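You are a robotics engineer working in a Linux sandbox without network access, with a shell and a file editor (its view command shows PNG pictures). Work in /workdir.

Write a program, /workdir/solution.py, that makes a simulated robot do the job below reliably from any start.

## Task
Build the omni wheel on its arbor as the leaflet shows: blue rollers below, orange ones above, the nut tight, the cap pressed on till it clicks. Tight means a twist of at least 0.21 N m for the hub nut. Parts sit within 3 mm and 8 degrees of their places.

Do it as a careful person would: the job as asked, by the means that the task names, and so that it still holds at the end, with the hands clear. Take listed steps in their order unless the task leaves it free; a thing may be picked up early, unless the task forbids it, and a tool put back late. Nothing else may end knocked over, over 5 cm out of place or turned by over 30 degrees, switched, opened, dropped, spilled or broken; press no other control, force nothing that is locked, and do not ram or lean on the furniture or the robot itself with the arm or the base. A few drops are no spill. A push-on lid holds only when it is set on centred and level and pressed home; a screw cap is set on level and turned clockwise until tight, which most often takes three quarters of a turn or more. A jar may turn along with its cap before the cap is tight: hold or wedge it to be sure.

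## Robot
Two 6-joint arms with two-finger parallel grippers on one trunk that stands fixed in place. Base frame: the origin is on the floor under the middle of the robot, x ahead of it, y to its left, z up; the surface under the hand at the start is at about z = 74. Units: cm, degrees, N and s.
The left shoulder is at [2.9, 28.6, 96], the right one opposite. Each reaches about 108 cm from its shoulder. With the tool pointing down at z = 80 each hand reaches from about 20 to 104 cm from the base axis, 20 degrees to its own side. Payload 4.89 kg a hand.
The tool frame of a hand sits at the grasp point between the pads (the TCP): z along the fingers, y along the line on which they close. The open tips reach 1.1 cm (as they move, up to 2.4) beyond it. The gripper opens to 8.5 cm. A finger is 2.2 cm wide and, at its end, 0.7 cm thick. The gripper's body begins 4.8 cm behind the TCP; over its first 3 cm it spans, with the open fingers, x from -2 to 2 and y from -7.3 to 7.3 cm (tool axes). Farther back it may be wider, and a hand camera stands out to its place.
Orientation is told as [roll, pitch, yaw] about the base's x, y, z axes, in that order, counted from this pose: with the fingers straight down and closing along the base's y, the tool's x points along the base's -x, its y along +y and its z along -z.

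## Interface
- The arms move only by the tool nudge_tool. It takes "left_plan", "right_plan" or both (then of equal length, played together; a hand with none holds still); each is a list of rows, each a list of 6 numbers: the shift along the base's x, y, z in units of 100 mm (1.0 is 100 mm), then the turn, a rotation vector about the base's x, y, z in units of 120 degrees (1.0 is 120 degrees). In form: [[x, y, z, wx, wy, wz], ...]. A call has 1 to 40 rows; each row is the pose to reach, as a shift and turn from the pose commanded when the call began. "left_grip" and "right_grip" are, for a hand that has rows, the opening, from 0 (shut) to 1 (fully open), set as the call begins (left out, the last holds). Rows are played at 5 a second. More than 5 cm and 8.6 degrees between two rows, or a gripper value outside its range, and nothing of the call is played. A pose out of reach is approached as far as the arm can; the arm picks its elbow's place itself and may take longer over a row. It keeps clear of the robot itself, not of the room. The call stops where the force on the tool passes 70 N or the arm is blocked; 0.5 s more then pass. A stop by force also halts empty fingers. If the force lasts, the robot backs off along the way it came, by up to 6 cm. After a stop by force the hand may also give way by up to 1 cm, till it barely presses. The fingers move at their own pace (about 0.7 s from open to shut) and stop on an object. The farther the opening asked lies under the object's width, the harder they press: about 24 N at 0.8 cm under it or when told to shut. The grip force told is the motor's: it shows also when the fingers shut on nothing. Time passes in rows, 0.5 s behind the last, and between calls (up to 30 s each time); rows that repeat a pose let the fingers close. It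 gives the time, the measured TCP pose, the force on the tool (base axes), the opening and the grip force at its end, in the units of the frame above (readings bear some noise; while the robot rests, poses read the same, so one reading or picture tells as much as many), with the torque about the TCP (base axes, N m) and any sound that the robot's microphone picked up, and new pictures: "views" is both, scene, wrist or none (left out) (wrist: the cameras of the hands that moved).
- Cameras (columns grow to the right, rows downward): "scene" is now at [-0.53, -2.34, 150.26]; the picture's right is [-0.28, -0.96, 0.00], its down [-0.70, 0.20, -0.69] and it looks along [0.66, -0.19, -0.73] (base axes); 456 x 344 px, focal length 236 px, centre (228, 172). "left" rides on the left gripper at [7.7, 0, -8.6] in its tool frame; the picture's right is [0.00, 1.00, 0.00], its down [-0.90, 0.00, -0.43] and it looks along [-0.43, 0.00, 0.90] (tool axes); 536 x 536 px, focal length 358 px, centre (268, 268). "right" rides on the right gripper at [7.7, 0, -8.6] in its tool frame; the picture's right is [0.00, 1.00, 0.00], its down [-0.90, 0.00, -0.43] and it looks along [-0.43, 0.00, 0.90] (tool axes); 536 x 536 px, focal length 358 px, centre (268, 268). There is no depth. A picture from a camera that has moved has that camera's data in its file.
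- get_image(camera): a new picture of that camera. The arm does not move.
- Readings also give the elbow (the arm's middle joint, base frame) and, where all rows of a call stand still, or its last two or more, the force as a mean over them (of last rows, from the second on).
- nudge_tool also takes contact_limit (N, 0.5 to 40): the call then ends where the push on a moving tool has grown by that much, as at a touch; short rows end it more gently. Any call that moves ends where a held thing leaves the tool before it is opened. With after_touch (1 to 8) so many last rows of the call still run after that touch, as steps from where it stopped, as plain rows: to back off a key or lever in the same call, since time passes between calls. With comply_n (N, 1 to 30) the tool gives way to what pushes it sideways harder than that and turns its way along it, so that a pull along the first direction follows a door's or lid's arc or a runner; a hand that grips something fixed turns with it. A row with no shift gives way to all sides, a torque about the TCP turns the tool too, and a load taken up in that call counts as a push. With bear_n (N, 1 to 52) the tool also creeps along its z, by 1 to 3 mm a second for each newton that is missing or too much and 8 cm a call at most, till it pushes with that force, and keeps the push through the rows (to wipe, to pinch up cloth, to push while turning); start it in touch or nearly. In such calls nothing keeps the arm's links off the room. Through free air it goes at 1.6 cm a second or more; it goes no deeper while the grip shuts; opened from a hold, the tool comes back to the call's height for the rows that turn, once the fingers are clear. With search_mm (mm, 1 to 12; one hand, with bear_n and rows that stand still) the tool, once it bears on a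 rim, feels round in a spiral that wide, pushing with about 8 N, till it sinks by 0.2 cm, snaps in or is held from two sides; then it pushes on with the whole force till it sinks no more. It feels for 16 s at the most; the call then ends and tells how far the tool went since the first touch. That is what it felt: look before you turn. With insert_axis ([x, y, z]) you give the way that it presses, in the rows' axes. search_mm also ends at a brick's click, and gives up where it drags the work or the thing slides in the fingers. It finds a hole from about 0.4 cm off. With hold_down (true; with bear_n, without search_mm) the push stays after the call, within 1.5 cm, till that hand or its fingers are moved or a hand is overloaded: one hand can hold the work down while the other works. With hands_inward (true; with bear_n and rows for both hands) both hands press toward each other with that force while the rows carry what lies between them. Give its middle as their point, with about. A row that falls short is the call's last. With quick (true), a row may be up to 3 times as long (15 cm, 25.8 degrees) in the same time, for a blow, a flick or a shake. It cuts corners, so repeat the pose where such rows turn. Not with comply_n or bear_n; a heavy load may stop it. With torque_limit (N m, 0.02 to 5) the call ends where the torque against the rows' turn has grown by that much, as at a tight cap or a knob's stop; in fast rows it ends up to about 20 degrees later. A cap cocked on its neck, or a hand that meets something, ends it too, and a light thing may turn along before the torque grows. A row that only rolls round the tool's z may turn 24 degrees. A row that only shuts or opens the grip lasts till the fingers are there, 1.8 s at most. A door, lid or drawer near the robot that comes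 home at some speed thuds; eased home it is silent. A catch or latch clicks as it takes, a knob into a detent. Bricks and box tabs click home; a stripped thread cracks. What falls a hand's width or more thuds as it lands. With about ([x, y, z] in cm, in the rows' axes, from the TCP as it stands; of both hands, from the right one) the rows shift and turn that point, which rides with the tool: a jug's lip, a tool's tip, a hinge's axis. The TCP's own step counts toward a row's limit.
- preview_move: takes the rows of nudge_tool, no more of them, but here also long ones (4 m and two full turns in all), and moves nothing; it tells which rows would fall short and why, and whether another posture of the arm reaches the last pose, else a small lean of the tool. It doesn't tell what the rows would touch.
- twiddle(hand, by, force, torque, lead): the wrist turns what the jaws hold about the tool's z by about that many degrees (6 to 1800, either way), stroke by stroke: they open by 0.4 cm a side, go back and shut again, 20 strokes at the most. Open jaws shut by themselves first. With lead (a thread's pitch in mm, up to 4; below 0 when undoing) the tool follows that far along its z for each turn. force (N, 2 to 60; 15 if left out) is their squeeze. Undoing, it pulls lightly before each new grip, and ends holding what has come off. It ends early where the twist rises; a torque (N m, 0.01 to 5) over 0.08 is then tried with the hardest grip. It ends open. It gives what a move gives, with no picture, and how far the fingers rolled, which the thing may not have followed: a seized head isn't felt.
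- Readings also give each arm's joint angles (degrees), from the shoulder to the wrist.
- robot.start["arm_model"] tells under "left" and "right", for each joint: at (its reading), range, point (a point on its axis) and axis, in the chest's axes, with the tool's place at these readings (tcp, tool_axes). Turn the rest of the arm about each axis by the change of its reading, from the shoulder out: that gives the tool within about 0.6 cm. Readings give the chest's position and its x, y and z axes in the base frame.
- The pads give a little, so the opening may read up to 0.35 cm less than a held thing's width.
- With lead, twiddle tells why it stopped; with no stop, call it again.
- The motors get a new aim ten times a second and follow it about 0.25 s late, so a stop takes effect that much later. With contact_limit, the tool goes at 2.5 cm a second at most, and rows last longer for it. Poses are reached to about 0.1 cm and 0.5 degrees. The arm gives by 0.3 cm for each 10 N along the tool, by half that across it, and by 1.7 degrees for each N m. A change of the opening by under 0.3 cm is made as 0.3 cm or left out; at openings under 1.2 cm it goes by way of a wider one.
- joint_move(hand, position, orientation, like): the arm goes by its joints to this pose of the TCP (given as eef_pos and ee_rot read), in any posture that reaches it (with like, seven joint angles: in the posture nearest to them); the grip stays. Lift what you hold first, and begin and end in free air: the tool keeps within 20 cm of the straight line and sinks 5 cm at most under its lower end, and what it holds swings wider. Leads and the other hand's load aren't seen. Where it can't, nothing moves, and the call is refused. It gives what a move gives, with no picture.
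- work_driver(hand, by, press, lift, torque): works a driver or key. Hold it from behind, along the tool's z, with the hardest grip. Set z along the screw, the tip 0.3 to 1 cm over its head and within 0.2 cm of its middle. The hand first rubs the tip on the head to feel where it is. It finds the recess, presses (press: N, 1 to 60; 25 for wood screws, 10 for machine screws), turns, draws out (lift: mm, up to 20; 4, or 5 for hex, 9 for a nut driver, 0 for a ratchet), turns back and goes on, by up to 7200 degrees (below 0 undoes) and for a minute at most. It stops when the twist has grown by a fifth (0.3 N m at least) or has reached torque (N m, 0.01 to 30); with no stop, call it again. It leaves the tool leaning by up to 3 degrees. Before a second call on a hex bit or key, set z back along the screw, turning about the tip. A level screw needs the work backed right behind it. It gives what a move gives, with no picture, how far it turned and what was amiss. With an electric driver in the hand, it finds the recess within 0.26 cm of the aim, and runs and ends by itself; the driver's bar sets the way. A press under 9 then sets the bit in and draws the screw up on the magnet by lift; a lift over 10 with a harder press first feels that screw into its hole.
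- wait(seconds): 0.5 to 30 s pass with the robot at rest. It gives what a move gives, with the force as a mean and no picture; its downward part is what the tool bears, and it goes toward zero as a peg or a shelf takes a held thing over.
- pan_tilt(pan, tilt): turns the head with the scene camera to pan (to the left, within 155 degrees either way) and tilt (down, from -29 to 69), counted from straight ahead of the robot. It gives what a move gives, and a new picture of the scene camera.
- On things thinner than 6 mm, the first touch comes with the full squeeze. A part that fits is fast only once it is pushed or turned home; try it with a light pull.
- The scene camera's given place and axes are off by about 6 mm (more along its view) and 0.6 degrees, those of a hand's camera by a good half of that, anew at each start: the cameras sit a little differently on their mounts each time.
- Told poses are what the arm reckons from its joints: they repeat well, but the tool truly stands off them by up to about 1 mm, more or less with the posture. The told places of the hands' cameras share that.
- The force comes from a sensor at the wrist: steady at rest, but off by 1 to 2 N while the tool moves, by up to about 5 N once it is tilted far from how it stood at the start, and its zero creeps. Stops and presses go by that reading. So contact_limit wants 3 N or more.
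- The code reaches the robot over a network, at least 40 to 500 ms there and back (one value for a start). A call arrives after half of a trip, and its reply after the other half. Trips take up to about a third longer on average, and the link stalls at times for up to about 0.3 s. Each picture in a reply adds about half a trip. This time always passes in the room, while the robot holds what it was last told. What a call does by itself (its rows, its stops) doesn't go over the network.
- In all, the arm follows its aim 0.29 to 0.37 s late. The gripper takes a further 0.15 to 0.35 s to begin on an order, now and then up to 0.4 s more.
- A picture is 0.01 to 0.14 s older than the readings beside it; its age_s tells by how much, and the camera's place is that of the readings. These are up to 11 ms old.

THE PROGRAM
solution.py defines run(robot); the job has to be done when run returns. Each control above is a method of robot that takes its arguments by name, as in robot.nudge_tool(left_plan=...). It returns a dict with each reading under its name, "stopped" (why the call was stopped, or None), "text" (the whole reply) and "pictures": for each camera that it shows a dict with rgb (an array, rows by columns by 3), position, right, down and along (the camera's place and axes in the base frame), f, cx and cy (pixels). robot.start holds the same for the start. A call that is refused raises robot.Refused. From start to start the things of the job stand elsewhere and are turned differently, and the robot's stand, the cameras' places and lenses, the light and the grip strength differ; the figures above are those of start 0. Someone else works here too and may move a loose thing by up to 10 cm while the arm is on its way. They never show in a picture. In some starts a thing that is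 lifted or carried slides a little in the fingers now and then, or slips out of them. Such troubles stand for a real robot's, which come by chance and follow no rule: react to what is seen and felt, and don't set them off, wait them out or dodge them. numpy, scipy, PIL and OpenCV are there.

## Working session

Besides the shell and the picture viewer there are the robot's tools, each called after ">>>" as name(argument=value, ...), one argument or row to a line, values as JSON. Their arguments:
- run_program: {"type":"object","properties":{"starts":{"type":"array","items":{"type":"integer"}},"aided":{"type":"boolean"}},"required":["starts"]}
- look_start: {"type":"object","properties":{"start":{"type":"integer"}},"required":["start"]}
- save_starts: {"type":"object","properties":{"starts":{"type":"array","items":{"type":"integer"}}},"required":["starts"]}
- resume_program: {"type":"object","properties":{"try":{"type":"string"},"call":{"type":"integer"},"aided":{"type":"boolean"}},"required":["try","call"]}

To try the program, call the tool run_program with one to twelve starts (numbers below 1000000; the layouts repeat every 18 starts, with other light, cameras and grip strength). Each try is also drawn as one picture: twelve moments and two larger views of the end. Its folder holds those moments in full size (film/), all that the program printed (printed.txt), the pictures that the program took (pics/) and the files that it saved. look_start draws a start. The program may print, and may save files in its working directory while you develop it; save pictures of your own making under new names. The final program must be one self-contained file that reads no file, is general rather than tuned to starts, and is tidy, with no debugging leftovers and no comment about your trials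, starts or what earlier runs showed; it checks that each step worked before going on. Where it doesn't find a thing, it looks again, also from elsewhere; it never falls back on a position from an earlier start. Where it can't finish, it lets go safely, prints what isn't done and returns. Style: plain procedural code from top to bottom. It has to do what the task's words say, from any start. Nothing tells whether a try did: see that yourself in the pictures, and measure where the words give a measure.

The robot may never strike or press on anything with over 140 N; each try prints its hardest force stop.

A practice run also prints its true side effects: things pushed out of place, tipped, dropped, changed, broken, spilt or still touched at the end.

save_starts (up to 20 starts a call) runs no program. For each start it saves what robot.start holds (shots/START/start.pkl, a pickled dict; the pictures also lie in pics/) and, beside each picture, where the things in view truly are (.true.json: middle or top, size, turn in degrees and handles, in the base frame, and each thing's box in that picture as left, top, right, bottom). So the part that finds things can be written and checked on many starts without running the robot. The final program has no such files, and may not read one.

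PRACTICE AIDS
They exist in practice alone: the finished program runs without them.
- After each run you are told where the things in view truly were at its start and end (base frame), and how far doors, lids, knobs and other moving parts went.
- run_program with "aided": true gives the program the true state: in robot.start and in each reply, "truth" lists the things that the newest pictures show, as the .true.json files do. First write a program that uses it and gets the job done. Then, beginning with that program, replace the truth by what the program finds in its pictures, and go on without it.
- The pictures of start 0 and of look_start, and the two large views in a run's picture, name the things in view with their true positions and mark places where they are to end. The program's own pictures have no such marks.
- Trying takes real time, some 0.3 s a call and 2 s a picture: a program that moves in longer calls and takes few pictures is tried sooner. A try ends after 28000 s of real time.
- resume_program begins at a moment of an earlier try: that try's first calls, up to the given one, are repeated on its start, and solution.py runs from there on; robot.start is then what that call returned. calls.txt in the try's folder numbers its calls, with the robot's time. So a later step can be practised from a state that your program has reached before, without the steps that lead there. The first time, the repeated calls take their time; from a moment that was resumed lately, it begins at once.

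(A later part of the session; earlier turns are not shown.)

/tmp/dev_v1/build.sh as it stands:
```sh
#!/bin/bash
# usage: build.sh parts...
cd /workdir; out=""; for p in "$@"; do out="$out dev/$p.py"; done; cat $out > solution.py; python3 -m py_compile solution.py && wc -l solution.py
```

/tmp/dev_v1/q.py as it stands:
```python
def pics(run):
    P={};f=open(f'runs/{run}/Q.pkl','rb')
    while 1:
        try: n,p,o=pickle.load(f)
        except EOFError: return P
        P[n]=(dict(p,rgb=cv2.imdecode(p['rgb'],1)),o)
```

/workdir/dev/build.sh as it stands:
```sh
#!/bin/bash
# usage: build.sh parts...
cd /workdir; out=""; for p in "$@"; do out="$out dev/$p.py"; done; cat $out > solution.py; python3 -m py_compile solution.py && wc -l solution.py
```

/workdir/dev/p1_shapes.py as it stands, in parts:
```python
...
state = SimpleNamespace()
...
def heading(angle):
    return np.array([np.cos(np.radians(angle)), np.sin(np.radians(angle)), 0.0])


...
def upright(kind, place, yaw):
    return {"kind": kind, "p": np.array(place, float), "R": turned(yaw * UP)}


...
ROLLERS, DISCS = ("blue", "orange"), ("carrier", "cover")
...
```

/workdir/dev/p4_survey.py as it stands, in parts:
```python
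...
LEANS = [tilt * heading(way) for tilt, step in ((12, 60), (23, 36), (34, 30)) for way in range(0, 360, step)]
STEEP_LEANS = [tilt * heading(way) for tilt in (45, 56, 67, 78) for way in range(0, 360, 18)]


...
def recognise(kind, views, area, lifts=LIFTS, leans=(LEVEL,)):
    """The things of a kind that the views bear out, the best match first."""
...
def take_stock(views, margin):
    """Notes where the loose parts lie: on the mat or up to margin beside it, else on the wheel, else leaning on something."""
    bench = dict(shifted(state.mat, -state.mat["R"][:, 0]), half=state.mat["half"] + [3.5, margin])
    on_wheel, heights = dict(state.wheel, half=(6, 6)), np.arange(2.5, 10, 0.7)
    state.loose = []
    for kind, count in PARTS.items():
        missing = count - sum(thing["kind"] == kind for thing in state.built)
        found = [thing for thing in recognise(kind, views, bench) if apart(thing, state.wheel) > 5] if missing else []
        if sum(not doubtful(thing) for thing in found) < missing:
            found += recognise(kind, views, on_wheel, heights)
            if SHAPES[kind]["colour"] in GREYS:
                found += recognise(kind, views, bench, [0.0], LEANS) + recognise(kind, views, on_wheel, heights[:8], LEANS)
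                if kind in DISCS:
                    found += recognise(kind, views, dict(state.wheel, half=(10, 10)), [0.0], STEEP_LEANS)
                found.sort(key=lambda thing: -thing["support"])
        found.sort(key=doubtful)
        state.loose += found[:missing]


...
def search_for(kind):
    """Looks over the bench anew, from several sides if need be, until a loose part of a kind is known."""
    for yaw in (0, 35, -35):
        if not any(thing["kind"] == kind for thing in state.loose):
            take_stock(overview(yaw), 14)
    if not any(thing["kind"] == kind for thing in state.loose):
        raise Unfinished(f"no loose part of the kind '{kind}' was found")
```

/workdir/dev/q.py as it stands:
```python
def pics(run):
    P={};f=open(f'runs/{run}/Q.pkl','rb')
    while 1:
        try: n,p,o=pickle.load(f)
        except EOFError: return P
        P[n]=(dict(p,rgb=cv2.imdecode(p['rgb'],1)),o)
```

```bash
cd /workdir; python3 - <<'E'
s=open('dev/p4_survey.py').read()
s=s.replace('''STEEP_LEANS = [tilt * heading(way) for tilt in (45, 56, 67, 78) for way in range(0, 360, 18)]
''','''STEEP_LEANS = [tilt * heading(90) for tilt in (45, 56, 67, 78)]
''')
s=s.replace('''                if kind in DISCS:
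                    found += recognise(kind, views, dict(state.wheel, half=(10, 10)), [0.0], STEEP_LEANS)
''','''                for way in range(0, 360, 18) if kind in DISCS else []:
                    beside = dict(upright(kind, state.wheel["p"] + 7 * heading(way), way), half=(2, 2.4))
                    found += recognise(kind, views, beside, [0.0], STEEP_LEANS)
''')
s=s.replace("for yaw in (0, 35, -35):","for yaw in (0, 110, -110):")
open('dev/p4_survey.py','w').write(s)
E
dev/build.sh p1_shapes p2_vision p3_motion p4_survey p5_handle p6_build xc xl; cat dev/sum.py
```

```text
1288 solution.py
import sys,glob,re
for d in sorted(glob.glob(f'runs/{sys.argv[1]}_start*'),key=lambda d:int(d.split('start')[1])):
    t=open(d+'/log.txt').read().split('\n');ev=[]
    for l in t:
        m=re.match(r' *(\d+) #(\d+) +(.*)',l)
        if not m: continue
        n,x=m[2],m[3]
        if x.startswith('grasp False'): ev.append('G!'+n)
        elif x.startswith('carry None'): ev.append('SLID'+n)
        elif x.startswith('LAY'): ev.append('lay'+n)
        elif x.startswith('NOT SEATED'): ev.append('NS'+n)
        elif x.startswith('stock') and int(n)>35: ev.append('stock'+n)
        elif 'left the tool' in x: ev.append('DROP'+n)
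        elif x.startswith('* nudge') and 'contact_limit' not in x and 'bear_n' not in x: ev.append('STOP'+n)
        elif 'thud' in x: ev.append('thud'+n)
        elif 'search_mm' in x and x.startswith('*'): ev.append('search'+n)
        elif x.startswith('height') and 0.42<float(x.split()[1]) and kind in('blue','orange'): ev.append('h'+n)
        if x.startswith('take'): kind=x.split()[1]
    print(d[5:],t[-2].split()[:2],' '.join(ev))
```

>>> run_program(
  starts=[41,46,47,48,49,50,51,52,53,54,55,56],
)

```text
start 41: the program ran to its end; ended at 852 s after 322 calls; force stops 0; side effects: none; picture: runs/022_start41/film.png
truly, at the start (base frame, cm): middle carrier middle [84.8, -10.2, 75.2], turned 175.0 degrees; wheel cover middle [85.7, -39.1, 75.0], turned 159.0 degrees; blue roller middle [63.7, -26.6, 75.2], turned 91.0 degrees; blue roller middle [59.4, -7.7, 75.2], turned -146.0 degrees; blue roller middle [75.3, -9.1, 75.2], turned -78.0 degrees; blue roller middle [80.5, -0.3, 75.2], turned 139.0 degrees; blue roller middle [59.0, -27.0, 75.2], turned 6.0 degrees; orange roller middle [60.7, -50.5, 75.2], turned 158.0 degrees; orange roller middle [75.1, -38.8, 75.2], turned 120.0 degrees; orange roller middle [61.7, -40.0, 75.2], turned 105.0 degrees; orange roller middle [80.7, -52.7, 75.2], turned 115.0 degrees; hub washer middle [61.0, -17.5, 75.5], turned -90.0 degrees; hub nut middle [60.7, -1.0, 74.7], turned 148.0 degrees; hub cap middle [60.8, -33.8, 74.9], turned -110.0 degrees
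truly, at the end (base frame, cm): middle carrier middle [80.5, -24.4, 79.3], turned -160.0 degrees; wheel cover middle [80.6, -24.4, 81.1], turned 128.0 degrees; blue roller middle [84.2, -26.9, 77.8], turned -124.0 degrees; blue roller middle [78.9, -20.2, 77.8], turned -160.0 degrees; blue roller middle [79.2, -28.7, 77.8], turned -16.0 degrees; blue roller middle [76.0, -24.6, 77.8], turned -88.0 degrees; blue roller middle [84.0, -21.7, 77.8], turned -52.0 degrees; orange roller middle [81.7, -20.1, 79.9], turned 164.0 degrees; orange roller middle [82.0, -28.6, 79.9], turned -160.0 degrees; orange roller middle [76.8, -21.9, 79.9], turned -124.0 degrees; orange roller middle [76.9, -27.1, 79.9], turned 128.0 degrees; orange roller middle [85.0, -24.3, 79.9], turned -88.0 degrees; hub washer middle [80.5, -24.4, 82.0], turned -97.0 degrees; hub nut middle [80.5, -24.5, 82.7], turned 128.0 degrees; hub cap middle [80.5, -24.5, 84.1], turned -112.0 degrees; lower carrier middle [80.6, -24.5, 80.1], turned -88.0 degrees
The wheel is built: the nut is tight and the cap has clicked on.

start 46: the program ran to its end; ended at 922 s after 333 calls; force stops 0; side effects: none; picture: runs/022_start46/film.png
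truly, at the start (base frame, cm): middle carrier middle [84.4, 5.4, 75.2], turned -83.0 degrees; wheel cover middle [79.4, -38.0, 75.0], turned 95.0 degrees; blue roller middle [68.1, 11.9, 75.2], turned 36.0 degrees; blue roller middle [74.3, -1.5, 75.2], turned -68.0 degrees; blue roller middle [61.6, -0.3, 75.2], turned -156.0 degrees; blue roller middle [68.2, 0.6, 75.7], turned -13.0 degrees; blue roller middle [74.2, 11.0, 75.2], turned -177.0 degrees; orange roller middle [63.2, -12.7, 75.2], turned -21.0 degrees; orange roller middle [75.0, -26.3, 75.2], turned -77.0 degrees; orange roller middle [60.8, -29.6, 75.2], turned -161.0 degrees; orange roller middle [89.8, -38.2, 75.2], turned 140.0 degrees; orange roller middle [59.2, -23.0, 75.2], turned 153.0 degrees; hub washer middle [61.0, -7.5, 75.5], turned -90.0 degrees; hub nut middle [80.2, -27.1, 74.7], turned 24.0 degrees; hub cap middle [70.2, -14.9, 74.9], turned -175.0 degrees; blade fuse middle [73.5, 30.0, 75.9], turned -90.0 degrees
truly, at the end (base frame, cm): middle carrier middle [80.5, -14.5, 79.3], turned -89.0 degrees; wheel cover middle [80.6, -14.4, 81.1], turned 127.0 degrees; blue roller middle [76.0, -14.5, 77.8], turned 91.0 degrees; blue roller middle [79.1, -18.7, 77.8], turned -17.0 degrees; blue roller middle [79.0, -10.2, 77.8], turned -161.0 degrees; blue roller middle [84.2, -17.1, 77.8], turned 54.0 degrees; blue roller middle [84.1, -11.8, 77.8], turned 126.0 degrees; orange roller middle [85.0, -14.4, 79.9], turned 91.0 degrees; orange roller middle [82.0, -18.7, 79.9], turned 19.0 degrees; orange roller middle [81.9, -10.2, 79.9], turned 162.0 degrees; orange roller middle [76.9, -17.1, 79.9], turned 126.0 degrees; orange roller middle [76.9, -11.8, 79.9], turned -125.0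 degrees; hub washer middle [80.5, -14.5, 82.0], turned -89.0 degrees; hub nut middle [80.5, -14.5, 82.7], turned 5.0 degrees; hub cap middle [80.5, -14.5, 84.2], turned -78.0 degrees; lower carrier middle [80.6, -14.5, 80.1], turned -89.0 degrees
The wheel is built: the nut is tight and the cap has clicked on.

start 47: the program ran to its end; ended at 940 s after 366 calls; force stops 0; side effects: none; picture: runs/022_start47/film.png
truly, at the start (base frame, cm): middle carrier middle [83.7, 8.2, 75.2], turned -56.0 degrees; wheel cover middle [84.5, -36.3, 75.0], turned 73.0 degrees; blue roller middle [88.9, -23.7, 75.2], turned 122.0 degrees; blue roller middle [80.8, -25.7, 75.2], turned -78.0 degrees; blue roller middle [61.0, -25.4, 75.2], turned -162.0 degrees; blue roller middle [86.0, -3.0, 75.2], turned -169.0 degrees; blue roller middle [63.5, 8.8, 75.2], turned -99.0 degrees; orange roller middle [61.5, -38.0, 75.2], turned -160.0 degrees; orange roller middle [73.7, -29.7, 75.2], turned -143.0 degrees; orange roller middle [60.7, -12.1, 75.2], turned 9.0 degrees; orange roller middle [59.5, -18.9, 75.2], turned -87.0 degrees; orange roller middle [61.0, -31.4, 75.2], turned -81.0 degrees; hub washer middle [61.0, -7.5, 75.5], turned -90.0 degrees; hub nut middle [90.4, -13.9, 74.7], turned 145.0 degrees; hub cap middle [57.1, -30.1, 74.9], turned -63.0 degrees; blade fuse middle [73.5, 30.0, 75.9], turned -90.0 degrees
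truly, at the end (base frame, cm): middle carrier middle [80.5, -14.5, 79.3], turned -91.0 degrees; wheel cover middle [80.6, -14.6, 81.1], turned 53.0 degrees; blue roller middle [76.0, -14.5, 77.8], turned 90.0 degrees; blue roller middle [84.1, -11.9, 77.8], turned 125.0 degrees; blue roller middle [79.2, -10.2, 77.8], turned -163.0 degrees; blue roller middle [84.1, -17.2, 77.8], turned 53.0 degrees; orange roller middle [81.9, -10.3, 79.9], turned 161.0 degrees; orange roller middle [84.9, -14.6, 79.9], turned 89.0 degrees; orange roller middle [81.8, -18.8, 79.9], turned 17.0 degrees; orange roller middle [76.9, -11.9, 79.9], turned 53.0 degrees; orange roller middle [76.9, -17.2, 79.9], turned -55.0 degrees; hub washer middle [80.5, -14.6, 82.0], turned -91.0 degrees; hub nut middle [80.5, -14.5, 82.7], turned 156.0 degrees; hub cap middle [80.5, -14.5, 84.1], turned -66.0 degrees; lower carrier middle [80.6, -14.5, 80.1], turned -90.0 degrees; leaflet middle [105.2, -24.0, 87.3], turned -92.0 degrees
The wheel is built: the nut is tight and the cap has clicked on.

start 48: the program ran to its end; ended at 881 s after 383 calls; force stops 0; side effects: none; picture: runs/022_start48/film.png
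truly, at the start (base frame, cm): middle carrier middle [80.6, 7.6, 75.2], turned 179.0 degrees; wheel cover middle [84.8, -41.7, 75.0], turned -164.0 degrees; blue roller middle [69.6, -25.1, 75.7], turned -63.0 degrees; blue roller middle [64.1, 2.5, 75.2], turned -147.0 degrees; blue roller middle [60.6, -5.3, 75.2], turned 47.0 degrees; blue roller middle [63.6, -21.2, 75.2], turned 123.0 degrees; blue roller middle [56.7, -24.5, 75.2], turned 131.0 degrees; orange roller middle [59.5, -41.0, 75.2], turned -175.0 degrees; orange roller middle [82.3, -7.3, 75.2], turned 123.0 degrees; orange roller middle [74.5, -44.4, 75.2], turned -68.0 degrees; orange roller middle [60.6, -30.9, 75.2], turned -91.0 degrees; orange roller middle [66.4, -52.8, 75.0], turned -7.0 degrees; hub washer middle [61.0, -12.5, 75.5], turned -90.0 degrees; hub nut middle [61.8, 4.2, 74.7], turned -143.0 degrees; hub cap middle [86.2, -28.8, 74.9], turned -4.0 degrees; blade fuse middle [73.5, 25.0, 75.9], turned -90.0 degrees
truly, at the end (base frame, cm): middle carrier middle [80.6, 7.6, 75.2], turned 179.0 degrees; wheel cover middle [84.8, -41.7, 75.0], turned -164.0 degrees; blue roller middle [69.7, -25.1, 75.7], turned -65.0 degrees; blue roller middle [79.1, -23.7, 77.8], turned 161.0 degrees; blue roller middle [84.1, -16.8, 77.8], turned -54.0 degrees; blue roller middle [76.0, -19.5, 77.8], turned -90.0 degrees; blue roller middle [79.2, -15.2, 77.8], turned -162.0 degrees; orange roller middle [59.5, -41.0, 75.2], turned -175.0 degrees; orange roller middle [82.3, -7.3, 75.2], turned 123.0 degrees; orange roller middle [74.5, -44.4, 75.2], turned -68.0 degrees; orange roller middle [60.6, -30.9, 75.2], turned -91.0 degrees; orange roller middle [66.4, -52.8, 75.0], turned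 -7.0 degrees; hub washer middle [61.0, -12.5, 75.5], turned -90.0 degrees; hub nut middle [76.2, -4.3, 74.7], turned -99.0 degrees; hub cap middle [86.2, -28.8, 74.9], turned -4.0 degrees; lower carrier middle [80.6, -19.5, 80.1], turned -90.0 degrees
Not finished: one of the blue rollers would not go into its pocket. Still to be fitted: blue, carrier, orange, cover, washer, nut, cap.

start 49: the program ran to its end; ended at 1018 s after 399 calls; force stops 0; side effects: none; picture: runs/022_start49/film.png
truly, at the start (base frame, cm): middle carrier middle [86.5, 10.4, 75.2], turned 98.0 degrees; wheel cover middle [83.5, -27.7, 75.0], turned -107.0 degrees; blue roller middle [65.7, -13.8, 75.2], turned 150.0 degrees; blue roller middle [61.1, 6.5, 75.2], turned -158.0 degrees; blue roller middle [68.2, 11.9, 75.2], turned -42.0 degrees; blue roller middle [88.0, -4.0, 75.2], turned 161.0 degrees; blue roller middle [62.3, -38.3, 75.2], turned 33.0 degrees; orange roller middle [60.7, 0.4, 75.2], turned 137.0 degrees; orange roller middle [84.0, -39.7, 75.2], turned 51.0 degrees; orange roller middle [60.9, -25.7, 75.2], turned 43.0 degrees; orange roller middle [59.5, -16.2, 75.2], turned -81.0 degrees; orange roller middle [76.6, -40.7, 75.2], turned -60.0 degrees; hub washer middle [61.0, -7.5, 75.5], turned -90.0 degrees; hub nut middle [88.0, -16.7, 74.7], turned -175.0 degrees; hub cap middle [71.8, -15.6, 74.9], turned 81.0 degrees; lower carrier middle [80.6, -14.5, 80.1], turned -90.0 degrees
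truly, at the end (base frame, cm): middle carrier middle [80.5, -14.5, 79.3], turned 55.0 degrees; wheel cover middle [80.4, -14.5, 81.1], turned -89.0 degrees; blue roller middle [84.2, -17.1, 77.8], turned 55.0 degrees; blue roller middle [79.0, -10.2, 77.8], turned -161.0 degrees; blue roller middle [79.2, -18.8, 77.8], turned -17.0 degrees; blue roller middle [84.1, -11.7, 77.8], turned 127.0 degrees; orange roller middle [76.9, -11.9, 79.9], turned -125.0 degrees; orange roller middle [77.0, -17.2, 79.9], turned -53.0 degrees; orange roller middle [81.8, -10.2, 79.9], turned -17.0 degrees; orange roller middle [85.0, -14.4, 79.9], turned -89.0 degrees; orange roller middle [82.0, -18.7, 79.9], turned 19.0 degrees; hub washer middle [80.6, -14.5, 82.0], turned -89.0 degrees; hub nut middle [80.5, -14.5, 82.7], turned 166.0 degrees; hub cap middle [80.5, -14.5, 84.1], turned 67.0 degrees; lower carrier middle [80.6, -14.5, 80.1], turned -89.0 degrees; leaflet middle [106.8, -5.5, 87.3], turned -92.0 degrees
The wheel is built: the nut is tight and the cap has clicked on.

start 50: the program ran to its end; ended at 980 s after 319 calls; force stops 0; side effects: none; picture: runs/022_start50/film.png
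truly, at the start (base frame, cm): middle carrier middle [70.4, 8.2, 75.2], turned 45.0 degrees; wheel cover middle [72.5, -41.8, 75.0], turned -86.0 degrees; blue roller middle [51.4, 2.8, 75.2], turned 147.0 degrees; blue roller middle [71.9, -3.4, 75.2], turned 164.0 degrees; blue roller middle [79.8, -4.1, 75.2], turned 17.0 degrees; blue roller middle [66.3, -6.4, 75.2], turned 65.0 degrees; blue roller middle [68.1, -32.9, 75.2], turned 161.0 degrees; orange roller middle [50.7, -6.4, 75.2], turned 39.0 degrees; orange roller middle [78.4, -10.5, 75.2], turned 87.0 degrees; orange roller middle [72.8, -8.8, 75.2], turned 30.0 degrees; orange roller middle [80.3, -20.9, 75.2], turned -99.0 degrees; orange roller middle [52.1, -22.0, 75.2], turned -170.0 degrees; hub washer middle [51.0, -12.5, 75.5], turned -90.0 degrees; hub nut middle [77.4, -31.8, 74.7], turned 138.0 degrees; lower carrier middle [70.6, -19.5, 80.1], turned -90.0 degrees; blade fuse middle [63.5, 25.0, 75.9], turned -90.0 degrees
truly, at the end (base frame, cm): middle carrier middle [70.5, -19.5, 79.3], turned 55.0 degrees; wheel cover middle [70.4, -19.5, 81.1], turned -89.0 degrees; blue roller middle [69.1, -23.8, 77.8], turned 163.0 degrees; blue roller middle [74.1, -16.8, 77.8], turned 127.0 degrees; blue roller middle [69.0, -15.3, 77.8], turned 19.0 degrees; blue roller middle [74.2, -22.1, 77.8], turned 55.0 degrees; orange roller middle [66.8, -22.2, 79.9], turned -53.0 degrees; orange roller middle [71.9, -23.8, 79.9], turned 19.0 degrees; orange roller middle [66.8, -17.0, 79.9], turned 55.0 degrees; orange roller middle [74.9, -19.5, 79.9], turned -89.0 degrees; orange roller middle [71.7, -15.2, 79.9], turned 163.0 degrees; hub washer middle [70.5, -19.5, 82.0], turned -89.0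 degrees; hub nut middle [70.5, -19.5, 82.7], turned 115.0 degrees; hub cap middle [70.5, -19.5, 84.1], turned -14.0 degrees; lower carrier middle [70.6, -19.5, 80.1], turned -88.0 degrees; leaflet middle [95.7, -26.3, 87.3], turned -88.0 degrees
The wheel is built: the nut is tight and the cap has clicked on.

start 51: the program ran to its end; ended at 1076 s after 355 calls; force stops 0; side effects: none; picture: runs/022_start51/film.png
truly, at the start (base frame, cm): middle carrier middle [81.3, 4.7, 75.2], turned -5.0 degrees; wheel cover middle [73.8, -42.9, 75.0], turned 77.0 degrees; blue roller middle [51.8, -0.1, 75.2], turned -130.0 degrees; blue roller middle [53.6, -26.5, 75.2], turned -104.0 degrees; blue roller middle [55.4, -31.6, 75.4], turned -164.0 degrees; blue roller middle [60.9, -40.0, 75.7], turned 175.0 degrees; blue roller middle [51.6, -10.0, 75.2], turned -133.0 degrees; orange roller middle [63.3, -47.0, 75.2], turned -51.0 degrees; orange roller middle [66.1, -11.2, 75.2], turned -87.0 degrees; orange roller middle [66.1, -53.9, 75.1], turned 118.0 degrees; orange roller middle [50.4, -43.3, 75.2], turned 151.0 degrees; orange roller middle [52.5, -49.5, 75.2], turned -106.0 degrees; hub washer middle [51.0, -17.5, 75.5], turned -90.0 degrees; hub nut middle [51.1, -21.2, 74.7], turned -173.0 degrees; blade fuse middle [63.5, 20.0, 75.9], turned -90.0 degrees; blade fuse middle [70.5, 20.0, 75.9], turned -90.0 degrees
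truly, at the end (base frame, cm): middle carrier middle [70.5, -24.5, 79.3], turned -17.0 degrees; wheel cover middle [70.6, -24.5, 81.1], turned 55.0 degrees; blue roller middle [69.0, -20.2, 77.8], turned -161.0 degrees; blue roller middle [74.1, -21.7, 77.8], turned 127.0 degrees; orange roller middle [75.0, -24.3, 79.9], turned 91.0 degrees; orange roller middle [66.9, -27.2, 79.9], turned -52.0 degrees; orange roller middle [72.0, -28.7, 79.9], turned -160.0 degrees; orange roller middle [71.8, -20.2, 79.9], turned 164.0 degrees; orange roller middle [66.8, -21.9, 79.9], turned -124.0 degrees; hub washer middle [70.5, -24.4, 82.0], turned -26.0 degrees; hub nut middle [70.5, -24.5, 82.7], turned -106.0 degrees; hub cap middle [70.5, -24.5, 84.1], turned 73.0 degrees; lower carrier middle [70.6, -24.5, 80.1], turned -89.0 degrees; cooling fan middle [53.5, 43.5, 77.0], turned -90.0 degrees; network module middle [56.5, 26.5, 75.8], turned -90.0 degrees; processor module middle [63.0, 26.5, 75.8], turned -90.0 degrees
The wheel is built: the nut is tight and the cap has clicked on.

start 52: the program ran to its end; ended at 1005 s after 358 calls; force stops 0; side effects: none; picture: runs/022_start52/film.png
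truly, at the start (base frame, cm): middle carrier middle [75.2, -0.4, 75.2], turned 31.0 degrees; wheel cover middle [74.1, -30.6, 75.0], turned -19.0 degrees; blue roller middle [49.1, -16.1, 75.2], turned -23.0 degrees; blue roller middle [64.7, 8.8, 75.2], turned -99.0 degrees; blue roller middle [74.3, 12.5, 75.2], turned -22.0 degrees; blue roller middle [64.5, -0.7, 75.2], turned -96.0 degrees; blue roller middle [59.8, -13.2, 75.2], turned -169.0 degrees; orange roller middle [53.9, -36.4, 75.2], turned 140.0 degrees; orange roller middle [52.7, 4.7, 75.2], turned 141.0 degrees; orange roller middle [65.8, -41.2, 75.2], turned -141.0 degrees; orange roller middle [56.5, -43.3, 75.2], turned 39.0 degrees; orange roller middle [58.7, -22.0, 75.7], turned -90.0 degrees; hub washer middle [51.0, -7.5, 75.5], turned -90.0 degrees; hub nut middle [48.8, -26.4, 74.7], turned -175.0 degrees; hub cap middle [48.4, -1.9, 74.9], turned -170.0 degrees; blade fuse middle [63.5, 30.0, 75.9], turned -90.0 degrees
truly, at the end (base frame, cm): middle carrier middle [70.5, -14.5, 79.3], turned 53.0 degrees; wheel cover middle [70.5, -14.6, 81.1], turned -19.0 degrees; blue roller middle [74.2, -11.8, 77.8], turned -53.0 degrees; blue roller middle [69.1, -18.7, 77.8], turned 163.0 degrees; blue roller middle [69.1, -10.2, 77.8], turned 18.0 degrees; blue roller middle [66.0, -14.5, 77.8], turned 91.0 degrees; blue roller middle [74.1, -17.1, 77.8], turned -125.0 degrees; orange roller middle [71.9, -18.7, 79.9], turned -163.0 degrees; orange roller middle [66.9, -11.8, 79.9], turned -127.0 degrees; orange roller middle [71.9, -10.2, 79.9], turned 161.0 degrees; orange roller middle [66.8, -17.1, 79.9], turned -55.0 degrees; orange roller middle [75.0, -14.5, 79.9], turned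 -91.0 degrees; hub washer middle [70.5, -14.4, 82.0], turned -91.0 degrees; hub nut middle [70.5, -14.5, 82.7], turned 162.0 degrees; hub cap middle [70.5, -14.5, 84.1], turned -159.0 degrees; lower carrier middle [70.6, -14.5, 80.1], turned -89.0 degrees
The wheel is built: the nut is tight and the cap has clicked on.

start 53: the program ran to its end; ended at 868 s after 331 calls; force stops 0; side effects: none; picture: runs/022_start53/film.png
truly, at the start (base frame, cm): middle carrier middle [88.2, 8.7, 75.2], turned 75.0 degrees; wheel cover middle [74.7, -40.8, 75.0], turned -51.0 degrees; blue roller middle [56.2, -25.5, 75.2], turned 155.0 degrees; blue roller middle [82.0, -9.4, 75.2], turned -177.0 degrees; blue roller middle [72.7, 6.7, 75.2], turned -64.0 degrees; blue roller middle [73.9, -2.9, 75.2], turned -62.0 degrees; blue roller middle [54.6, 4.3, 75.2], turned 148.0 degrees; orange roller middle [68.0, -19.8, 75.2], turned -31.0 degrees; orange roller middle [83.5, -1.7, 75.2], turned -53.0 degrees; orange roller middle [83.1, -29.2, 75.2], turned -86.0 degrees; orange roller middle [70.7, -28.2, 75.2], turned -2.0 degrees; orange roller middle [56.2, -43.8, 75.2], turned 45.0 degrees; hub washer middle [56.0, -12.5, 75.5], turned -90.0 degrees; hub nut middle [71.1, -9.8, 74.7], turned 101.0 degrees; hub cap middle [55.7, -30.4, 74.9], turned 103.0 degrees; blade fuse middle [68.5, 25.0, 75.9], turned -90.0 degrees
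truly, at the end (base frame, cm): middle carrier middle [75.5, -19.5, 79.3], turned 55.0 degrees; wheel cover middle [75.5, -19.6, 81.1], turned -17.0 degrees; blue roller middle [79.1, -16.8, 77.8], turned 127.0 degrees; blue roller middle [79.2, -22.0, 77.8], turned 55.0 degrees; blue roller middle [74.3, -23.8, 77.8], turned -17.0 degrees; blue roller middle [71.0, -19.7, 77.8], turned -88.0 degrees; orange roller middle [80.0, -19.4, 79.9], turned 92.0 degrees; orange roller middle [71.8, -16.9, 79.9], turned 56.0 degrees; orange roller middle [72.0, -22.2, 79.9], turned -53.0 degrees; orange roller middle [77.0, -23.7, 79.9], turned 19.0 degrees; orange roller middle [76.8, -15.2, 79.9], turned -17.0 degrees; hub washer middle [75.6, -19.5, 82.0], turned -89.0 degrees; hub nut middle [75.5, -19.5, 82.7], turned 114.0 degrees; hub cap middle [75.5, -19.5, 84.1], turned 105.0 degrees; lower carrier middle [75.6, -19.5, 80.1], turned -88.0 degrees; leaflet middle [99.3, -24.6, 87.3], turned -92.0 degrees
The wheel is built: the nut is tight and the cap has clicked on.

start 54: the program ran to its end; ended at 965 s after 366 calls; force stops 0; side effects: none; picture: runs/022_start54/film.png
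truly, at the start (base frame, cm): middle carrier middle [81.4, -0.4, 75.2], turned 121.0 degrees; wheel cover middle [83.0, -37.3, 75.0], turned -131.0 degrees; blue roller middle [62.7, -12.7, 75.2], turned 166.0 degrees; blue roller middle [69.0, -1.0, 75.9], turned 0.0 degrees; blue roller middle [62.0, 7.4, 75.2], turned -153.0 degrees; blue roller middle [86.7, -26.5, 75.2], turned -12.0 degrees; orange roller middle [61.1, 1.5, 75.2], turned -115.0 degrees; orange roller middle [59.1, -33.4, 75.2], turned 90.0 degrees; orange roller middle [70.8, -13.4, 75.2], turned 4.0 degrees; orange roller middle [61.8, -40.0, 75.2], turned -112.0 degrees; orange roller middle [69.7, -17.3, 75.7], turned 177.0 degrees; hub washer middle [61.0, -7.5, 75.5], turned -90.0 degrees; hub nut middle [57.3, -9.3, 74.7], turned 85.0 degrees; hub cap middle [61.1, -18.0, 74.9], turned 113.0 degrees; blade fuse middle [73.5, 30.0, 75.9], turned -90.0 degrees; network module middle [66.5, 36.5, 75.8], turned -90.0 degrees
truly, at the end (base frame, cm): middle carrier middle [80.5, -14.5, 79.3], turned 124.0 degrees; wheel cover middle [80.5, -14.4, 81.1], turned -164.0 degrees; blue roller middle [84.1, -17.2, 77.8], turned -127.0 degrees; blue roller middle [84.2, -12.0, 77.8], turned -55.0 degrees; blue roller middle [79.1, -18.8, 77.8], turned 161.0 degrees; orange roller middle [82.0, -10.3, 79.9], turned 160.0 degrees; orange roller middle [76.9, -17.1, 79.9], turned -56.0 degrees; orange roller middle [85.1, -14.6, 79.9], turned -92.0 degrees; orange roller middle [77.0, -11.8, 79.9], turned -128.0 degrees; orange roller middle [81.9, -18.8, 79.9], turned -163.0 degrees; hub washer middle [80.6, -14.5, 82.0], turned -99.0 degrees; hub nut middle [80.5, -14.5, 82.7], turned 52.0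 degrees; hub cap middle [80.5, -14.5, 84.1], turned 113.0 degrees; lower carrier middle [80.6, -14.5, 80.1], turned -91.0 degrees; cooling fan middle [63.5, 53.5, 77.0], turned -90.0 degrees; network module middle [66.5, 36.5, 75.8], turned -90.0 degrees
The wheel is built: the nut is tight and the cap has clicked on.

start 55: the program ran to its end; ended at 983 s after 389 calls; force stops 0; side effects: none; picture: runs/022_start55/film.png
truly, at the start (base frame, cm): middle carrier middle [83.1, -9.5, 75.2], turned -32.0 degrees; wheel cover middle [85.2, -49.7, 75.0], turned 179.0 degrees; blue roller middle [79.6, 1.8, 75.2], turned 34.0 degrees; blue roller middle [58.7, -10.3, 75.2], turned 97.0 degrees; blue roller middle [89.0, -34.7, 75.2], turned 138.0 degrees; blue roller middle [78.9, -34.9, 75.2], turned -172.0 degrees; blue roller middle [66.8, -53.1, 75.2], turned 137.0 degrees; orange roller middle [61.7, -23.8, 75.2], turned 146.0 degrees; orange roller middle [61.2, -33.2, 75.2], turned 111.0 degrees; orange roller middle [68.6, -28.3, 75.7], turned 144.0 degrees; orange roller middle [62.1, -47.1, 75.2], turned -37.0 degrees; orange roller middle [60.4, -41.6, 75.2], turned -2.0 degrees; hub washer middle [61.0, -17.5, 75.5], turned -90.0 degrees; hub nut middle [89.1, -22.1, 74.7], turned -7.0 degrees; hub cap middle [76.2, -41.4, 74.9], turned -105.0 degrees; blade fuse middle [73.5, 20.0, 75.9], turned -90.0 degrees
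truly, at the end (base frame, cm): middle carrier middle [80.5, -24.5, 79.3], turned -16.0 degrees; wheel cover middle [80.5, -24.4, 81.1], turned -160.0 degrees; blue roller middle [79.0, -20.3, 77.8], turned 20.0 degrees; blue roller middle [84.2, -27.0, 77.8], turned -124.0 degrees; blue roller middle [79.2, -28.8, 77.8], turned 163.0 degrees; orange roller middle [76.7, -22.0, 79.9], turned -124.0 degrees; orange roller middle [81.9, -28.7, 79.9], turned -160.0 degrees; orange roller middle [85.0, -24.4, 79.9], turned 92.0 degrees; orange roller middle [76.9, -27.3, 79.9], turned -52.0 degrees; orange roller middle [81.8, -20.2, 79.9], turned -16.0 degrees; hub washer middle [80.5, -24.5, 82.0], turned -89.0 degrees; hub nut middle [80.5, -24.5, 82.7], turned -29.0 degrees; hub cap middle [80.5, -24.5, 84.1], turned -105.0 degrees; lower carrier middle [80.6, -24.5, 80.1], turned -88.0 degrees; cooling fan middle [63.5, 43.5, 77.0], turned -90.0 degrees; network module middle [66.5, 26.5, 75.8], turned -90.0 degrees
The wheel is built: the nut is tight and the cap has clicked on.

start 56: the program ran to its end; ended at 1173 s after 406 calls; force stops 0; side effects: none; picture: runs/022_start56/film.png
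truly, at the start (base frame, cm): middle carrier middle [87.8, 12.3, 75.2], turned 74.0 degrees; wheel cover middle [85.2, -37.1, 75.0], turned 17.0 degrees; blue roller middle [61.1, 3.7, 75.2], turned 159.0 degrees; blue roller middle [77.1, -23.8, 75.2], turned 17.0 degrees; blue roller middle [59.8, -26.7, 75.2], turned 39.0 degrees; blue roller middle [56.6, -36.7, 75.2], turned -123.0 degrees; blue roller middle [62.2, -14.1, 75.2], turned -100.0 degrees; orange roller middle [56.6, -2.0, 75.2], turned 102.0 degrees; orange roller middle [85.6, -1.2, 75.2], turned 173.0 degrees; orange roller middle [72.1, -44.3, 75.0], turned -10.0 degrees; orange roller middle [69.3, -11.8, 75.7], turned -41.0 degrees; orange roller middle [75.8, -38.1, 75.2], turned -96.0 degrees; hub washer middle [61.0, -7.5, 75.5], turned -90.0 degrees; hub nut middle [78.9, 1.5, 74.7], turned -41.0 degrees; hub cap middle [90.4, -23.3, 74.9], turned 134.0 degrees; blade fuse middle [73.5, 30.0, 75.9], turned -90.0 degrees
truly, at the end (base frame, cm): middle carrier middle [80.5, -14.4, 79.3], turned 57.0 degrees; wheel cover middle [80.5, -14.5, 81.1], turned -15.0 degrees; blue roller middle [84.0, -11.7, 77.8], turned 129.0 degrees; blue roller middle [84.3, -16.9, 77.8], turned 56.0 degrees; blue roller middle [79.3, -18.8, 77.8], turned 164.0 degrees; orange roller middle [76.8, -11.9, 79.9], turned -123.0 degrees; orange roller middle [81.6, -10.1, 79.9], turned 165.0 degrees; orange roller middle [82.0, -18.7, 79.9], turned 21.0 degrees; orange roller middle [85.0, -14.2, 79.9], turned -87.0 degrees; orange roller middle [77.0, -17.3, 79.9], turned 129.0 degrees; hub washer middle [80.5, -14.4, 82.0], turned -89.0 degrees; hub nut middle [80.5, -14.5, 82.7], turned -61.0 degrees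; hub cap middle [80.5, -14.5, 84.1], turned 133.0 degrees; lower carrier middle [80.6, -14.5, 80.1], turned -88.0 degrees; leaflet middle [105.5, -19.4, 87.3], turned -94.0 degrees; cooling fan middle [63.5, 53.5, 77.0], turned -90.0 degrees
The wheel is built: the nut is tight and the cap has clicked on.
```

```bash
cd /workdir; python3 dev/sum.py 022; sed -n 1,400p runs/022_start48/log.txt | awk '{n=substr($2,2)+0; if(n>=95&&n<=190)print}' | cut -c1-200 | sed 's/  */ /g' | head -90
```

```text
022_start41 ['1561', '#321'] lay195 search248
022_start46 ['1530', '#332'] lay84 lay110 STOP325
022_start47 ['1533', '#365'] G!40 stock53 lay121 lay216 lay242
022_start48 ['986', '#382'] lay56 lay96 DROP117 G!120 stock133 G!143 stock156 G!167 stock180 G!191 stock204 G!215 stock228 G!238 stock251 G!262 stock275 G!286 stock299 G!310 stock323 G!334 stock347 G!358 stock371 G!382
022_start49 ['1540', '#398'] SLID82 lay86 h98 h101 h104 h107 h110 lay115 DROP138 lay138 stock151 lay163 lay335
022_start50 ['1476', '#318'] lay195
022_start51 ['1520', '#354'] lay84 lay110 lay205 lay231
022_start52 ['1538', '#357'] lay70 lay96 lay191 lay231
022_start53 ['1379', '#330'] lay195 lay207
022_start54 ['1488', '#365'] lay42 DROP107 SLID108 stock121 lay133 lay228
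022_start55 ['1531', '#388'] lay84 lay207 lay279 DROP288 SLID289 stock302 DROP311 SLID312 stock325
022_start56 ['1908', '#405'] lay70 lay165 lay208 lay234 DROP263 SLID264 stock277 lay289 stock302
 278 #96 LAY DOWN
 279 #96 take blue [64.23 2.73 75.19] ax [0.846 0.532 0.028] yaw 32.2 s0.78 n85 | [64.03 2.94 77.26] yaw 32 lean [-6. -6.] o3.4 m0.25 c0.13
 291 #100 fit2 blue [64.18 2.6 75.27] ax [0.838 0.545 0.025] yaw 33.0 s0.97 n132 settled True
 291 #100 follow blue [64.19 2.59 75.29] ax [ 0.841 0.541 -0. ] yaw 32.8 s0.95 n76 d [ 0.01 -0.01 -0. ]
 299 #104 follow blue [64.23 2.57 75.29] ax [ 0.842 0.54 -0. ] yaw 32.7 s0.90 n49 d [ 0.04 -0.02 -0. ]
 299 #104 grasp True [64.03 2.84 77.35] yaw 33 lean [-7. -4.] o3.4 m0.32 c0.13 open 1.95 held blue [0.01 0. 2.16] ax [-1. -0.003 -0. ] yaw -179.8 s0.90 n49
 308 #106 outline [-0.2 0.2 0.1 -0.3]
 308 #106 carry arbor [ 80.62 -19.43 78.34] ax [-0. -0. 1.] yaw 35.5 s0.84 n164 d [ 0.029 -0.031 0. ] -0.34
 315 #108 * nudge_tool {'contact_limit': 3} stop: stopped in row 19 (right hand): the force on the tool changed by as much as was asked; the commanded pose now [] F [0.9, 0.5, 0.5] T [-0.11, 0.06, 
 315 #108 height 0.03 lat [-0.06 -0.07]
 320 #110 dump
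 321 #110 take blue [ 69.7 -24.96 75.86] ax [-0.465 0.885 -0.033] yaw 117.7 s0.87 n128 | [ 69.08 -25.19 78.36] yaw -62 lean [ 5. -14.] o3.4 m-0.83 c1.00
 332 #114 fit2 blue [ 69.7 -25.02 75.8 ] ax [-0.461 0.887 0.033] yaw 117.5 s0.96 n129 settled False
 332 #114 follow blue [ 69.7 -25.05 75.79] ax [-0.464 0.885 0.033] yaw 117.7 s0.95 n73 d [-0.01 -0.03 -0. ]
 340 #117 * nudge_tool {'right_grip': 0.0} stop: stopped in row 3 (right hand): the held thing left the tool; the commanded pose is now the measured one [] F [-0.5, 0.8, 2.6] T [-0.15, 0.0, -0.03] o
 341 #118 follow blue [ 69.75 -24.99 75.79] ax [-0.44 0.897 0.033] yaw 116.1 s0.84 n37 d [ 0.05 0.06 -0. ]
 346 #120 grasp False [ 69.16 -25.42 78.29] yaw -63 lean [ 8. -12.] o3.4 m-0.86 c1.00 open 3.41 held None
 375 #133 stock bl[ 69.2 -25.2 75.8] ca[80.7 7.6 76.4] or[ 59.6 -40.9 75.2] or[82.3 -7.2 75.3] or[ 66.7 -53. 74.5] or[ 74.6 -44.3 75.2] or[ 60.6 -30.8 75.4] co[ 84.9 -41.8 75.8] wa[ 61.1 -12.4
 376 #133 take blue [ 69.22 -25.2 75.83] ax [-0.448 0.892 0.058] yaw 116.7 s0.86 n171 | [ 69.5 -25.18 77.75] yaw -63 lean [-1. 8.] o3.4 m-1.07 c0.07
 389 #137 fit2 blue [ 69.25 -25.28 75.75] ax [-0.431 0.899 0.08 ] yaw 115.6 s0.95 n132 settled False
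 389 #137 follow blue [ 69.24 -25.31 75.75] ax [-0.431 0.899 0.08 ] yaw 115.6 s0.95 n76 d [-0. -0.02 -0. ]
 402 #141 follow blue [ 69.58 -25.15 75.75] ax [-0.439 0.895 0.08 ] yaw 116.1 s0.89 n44 d [0.33 0.16 0. ]
 408 #143 grasp False [ 68.72 -25.78 78.23] yaw -65 lean [ 11. -12.] o3.4 m-1.01 c1.00 open 3.41 held None
 437 #156 stock bl[ 69.4 -25.1 75.8] ca[80.7 7.6 76.4] or[ 59.6 -40.9 75.2] or[82.3 -7.2 75.3] or[ 74.6 -44.3 75.2] or[ 66.5 -52.7 75. ] or[ 60.7 -30.8 75.3] co[ 84.9 -41.8 75.8] wa[ 61.1 -12.4
 438 #156 take blue [ 69.36 -25.12 75.81] ax [-0.451 0.89 0.062] yaw 116.9 s0.89 n184 | [ 69.65 -25.11 77.72] yaw -63 lean [-0. 8.] o3.4 m-1.07 c0.07
 451 #160 fit2 blue [ 69.38 -25.22 75.78] ax [-0.438 0.894 0.09 ] yaw 116.1 s0.95 n133 settled False
 451 #160 follow blue [ 69.37 -25.24 75.77] ax [-0.438 0.894 0.09 ] yaw 116.1 s0.95 n76 d [-0.01 -0.02 -0. ]
 456 #162 * nudge_tool {'contact_limit': 4} stop: stopped in row 11 (right hand): the force on the tool changed by as much as was asked; the commanded pose now [] F [0.3, 1.3, 1.1] T [-0.23, 0.06, 
 459 #164 * nudge_tool {'contact_limit': 4} stop: stopped in row 4 (right hand): the force on the tool changed by as much as was asked; the commanded pose now l [] F [0.4, 1.4, 0.6] T [-0.22, 0.07, 
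 463 #167 grasp False [ 69.68 -25.28 77.68] yaw -64 lean [1. 9.] o3.4 m-1.07 c0.07 open 3.41 held None
 492 #180 stock bl[ 69.4 -25.1 75.8] ca[80.7 7.7 76.4] or[82.3 -7.2 75.3] or[ 59.6 -40.9 75.2] or[ 74.6 -44.3 75.2] or[ 66.5 -52.8 75. ] or[ 60.7 -30.8 75.3] co[ 84.9 -41.8 75.8] wa[ 61.1 -12.4
 493 #180 take blue [ 69.37 -25.14 75.8 ] ax [-0.454 0.89 0.045] yaw 117.0 s0.89 n186 | [ 69.4 -25.21 77.54] yaw 27 lean [2. 1.] o5.6 m-1.21 c0.21
 510 #184 fit2 blue [ 69.37 -25.17 75.77] ax [-0.444 0.894 0.064] yaw 116.4 s0.99 n134 settled False
 510 #184 follow blue [ 69.39 -25.17 75.77] ax [-0.443 0.894 0.064] yaw 116.3 s0.97 n78 d [ 0.02 0. -0. ]
 517 #186 * nudge_tool {'contact_limit': 4} stop: stopped in row 12 (right hand): the force on the tool changed by as much as was asked; the commanded pose now [] F [0.2, 1.1, 1.6] T [-0.16, 0.03, 
 520 #188 * nudge_tool {'contact_limit': 4} stop: stopped in row 4 (right hand): the force on the tool changed by as much as was asked; the commanded pose now l [] F [0.0, 1.1, 0.8] T [-0.12, -0.01,
```

```bash
cd /workdir; cat dev/v2.py; python3 dev/v2.py 3 70 022_start48:112 022_start48:114 022_start48:118 022_start48:135 022_start48:137 022_start48:141
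```

```text
# v2.py zoom half run:n[:cx:cy] ...
import sys,pickle,cv2,numpy as np
exec(open('dev/q.py').read());z=float(sys.argv[1]);h=int(sys.argv[2]);ims=[];cache={}
for a in sys.argv[3:]:
    run,n,*c=a.split(':');cx,cy=(int(c[0]),int(c[1])) if c else (268,310)
    if run not in cache: cache={run:pics(run)}
    P=cache[run];n=min(P,key=lambda k:abs(k-int(n)))
    im=cv2.copyMakeBorder(P[n][0]['rgb'],300,300,300,300,0)[cy+300-h:cy+300+h,cx+300-h:cx+300+h]
    im=cv2.resize(im,None,fx=z,fy=z,interpolation=cv2.INTER_CUBIC);im=np.clip(255*(im/255)**.8,0,255).astype(np.uint8);cv2.putText(im,run[4:]+' '+str(n),(4,18),0,.5,(255,255,0),2);ims.append(im)
cols=max(1,min(len(ims),int(1500/(2*h*z))))
while len(ims)%cols: ims.append(ims[0]*0)
cv2.imwrite('view/a.png',np.vstack([np.hstack(ims[i:i+cols]) for i in range(0,len(ims),cols)])[...,::-1])
```

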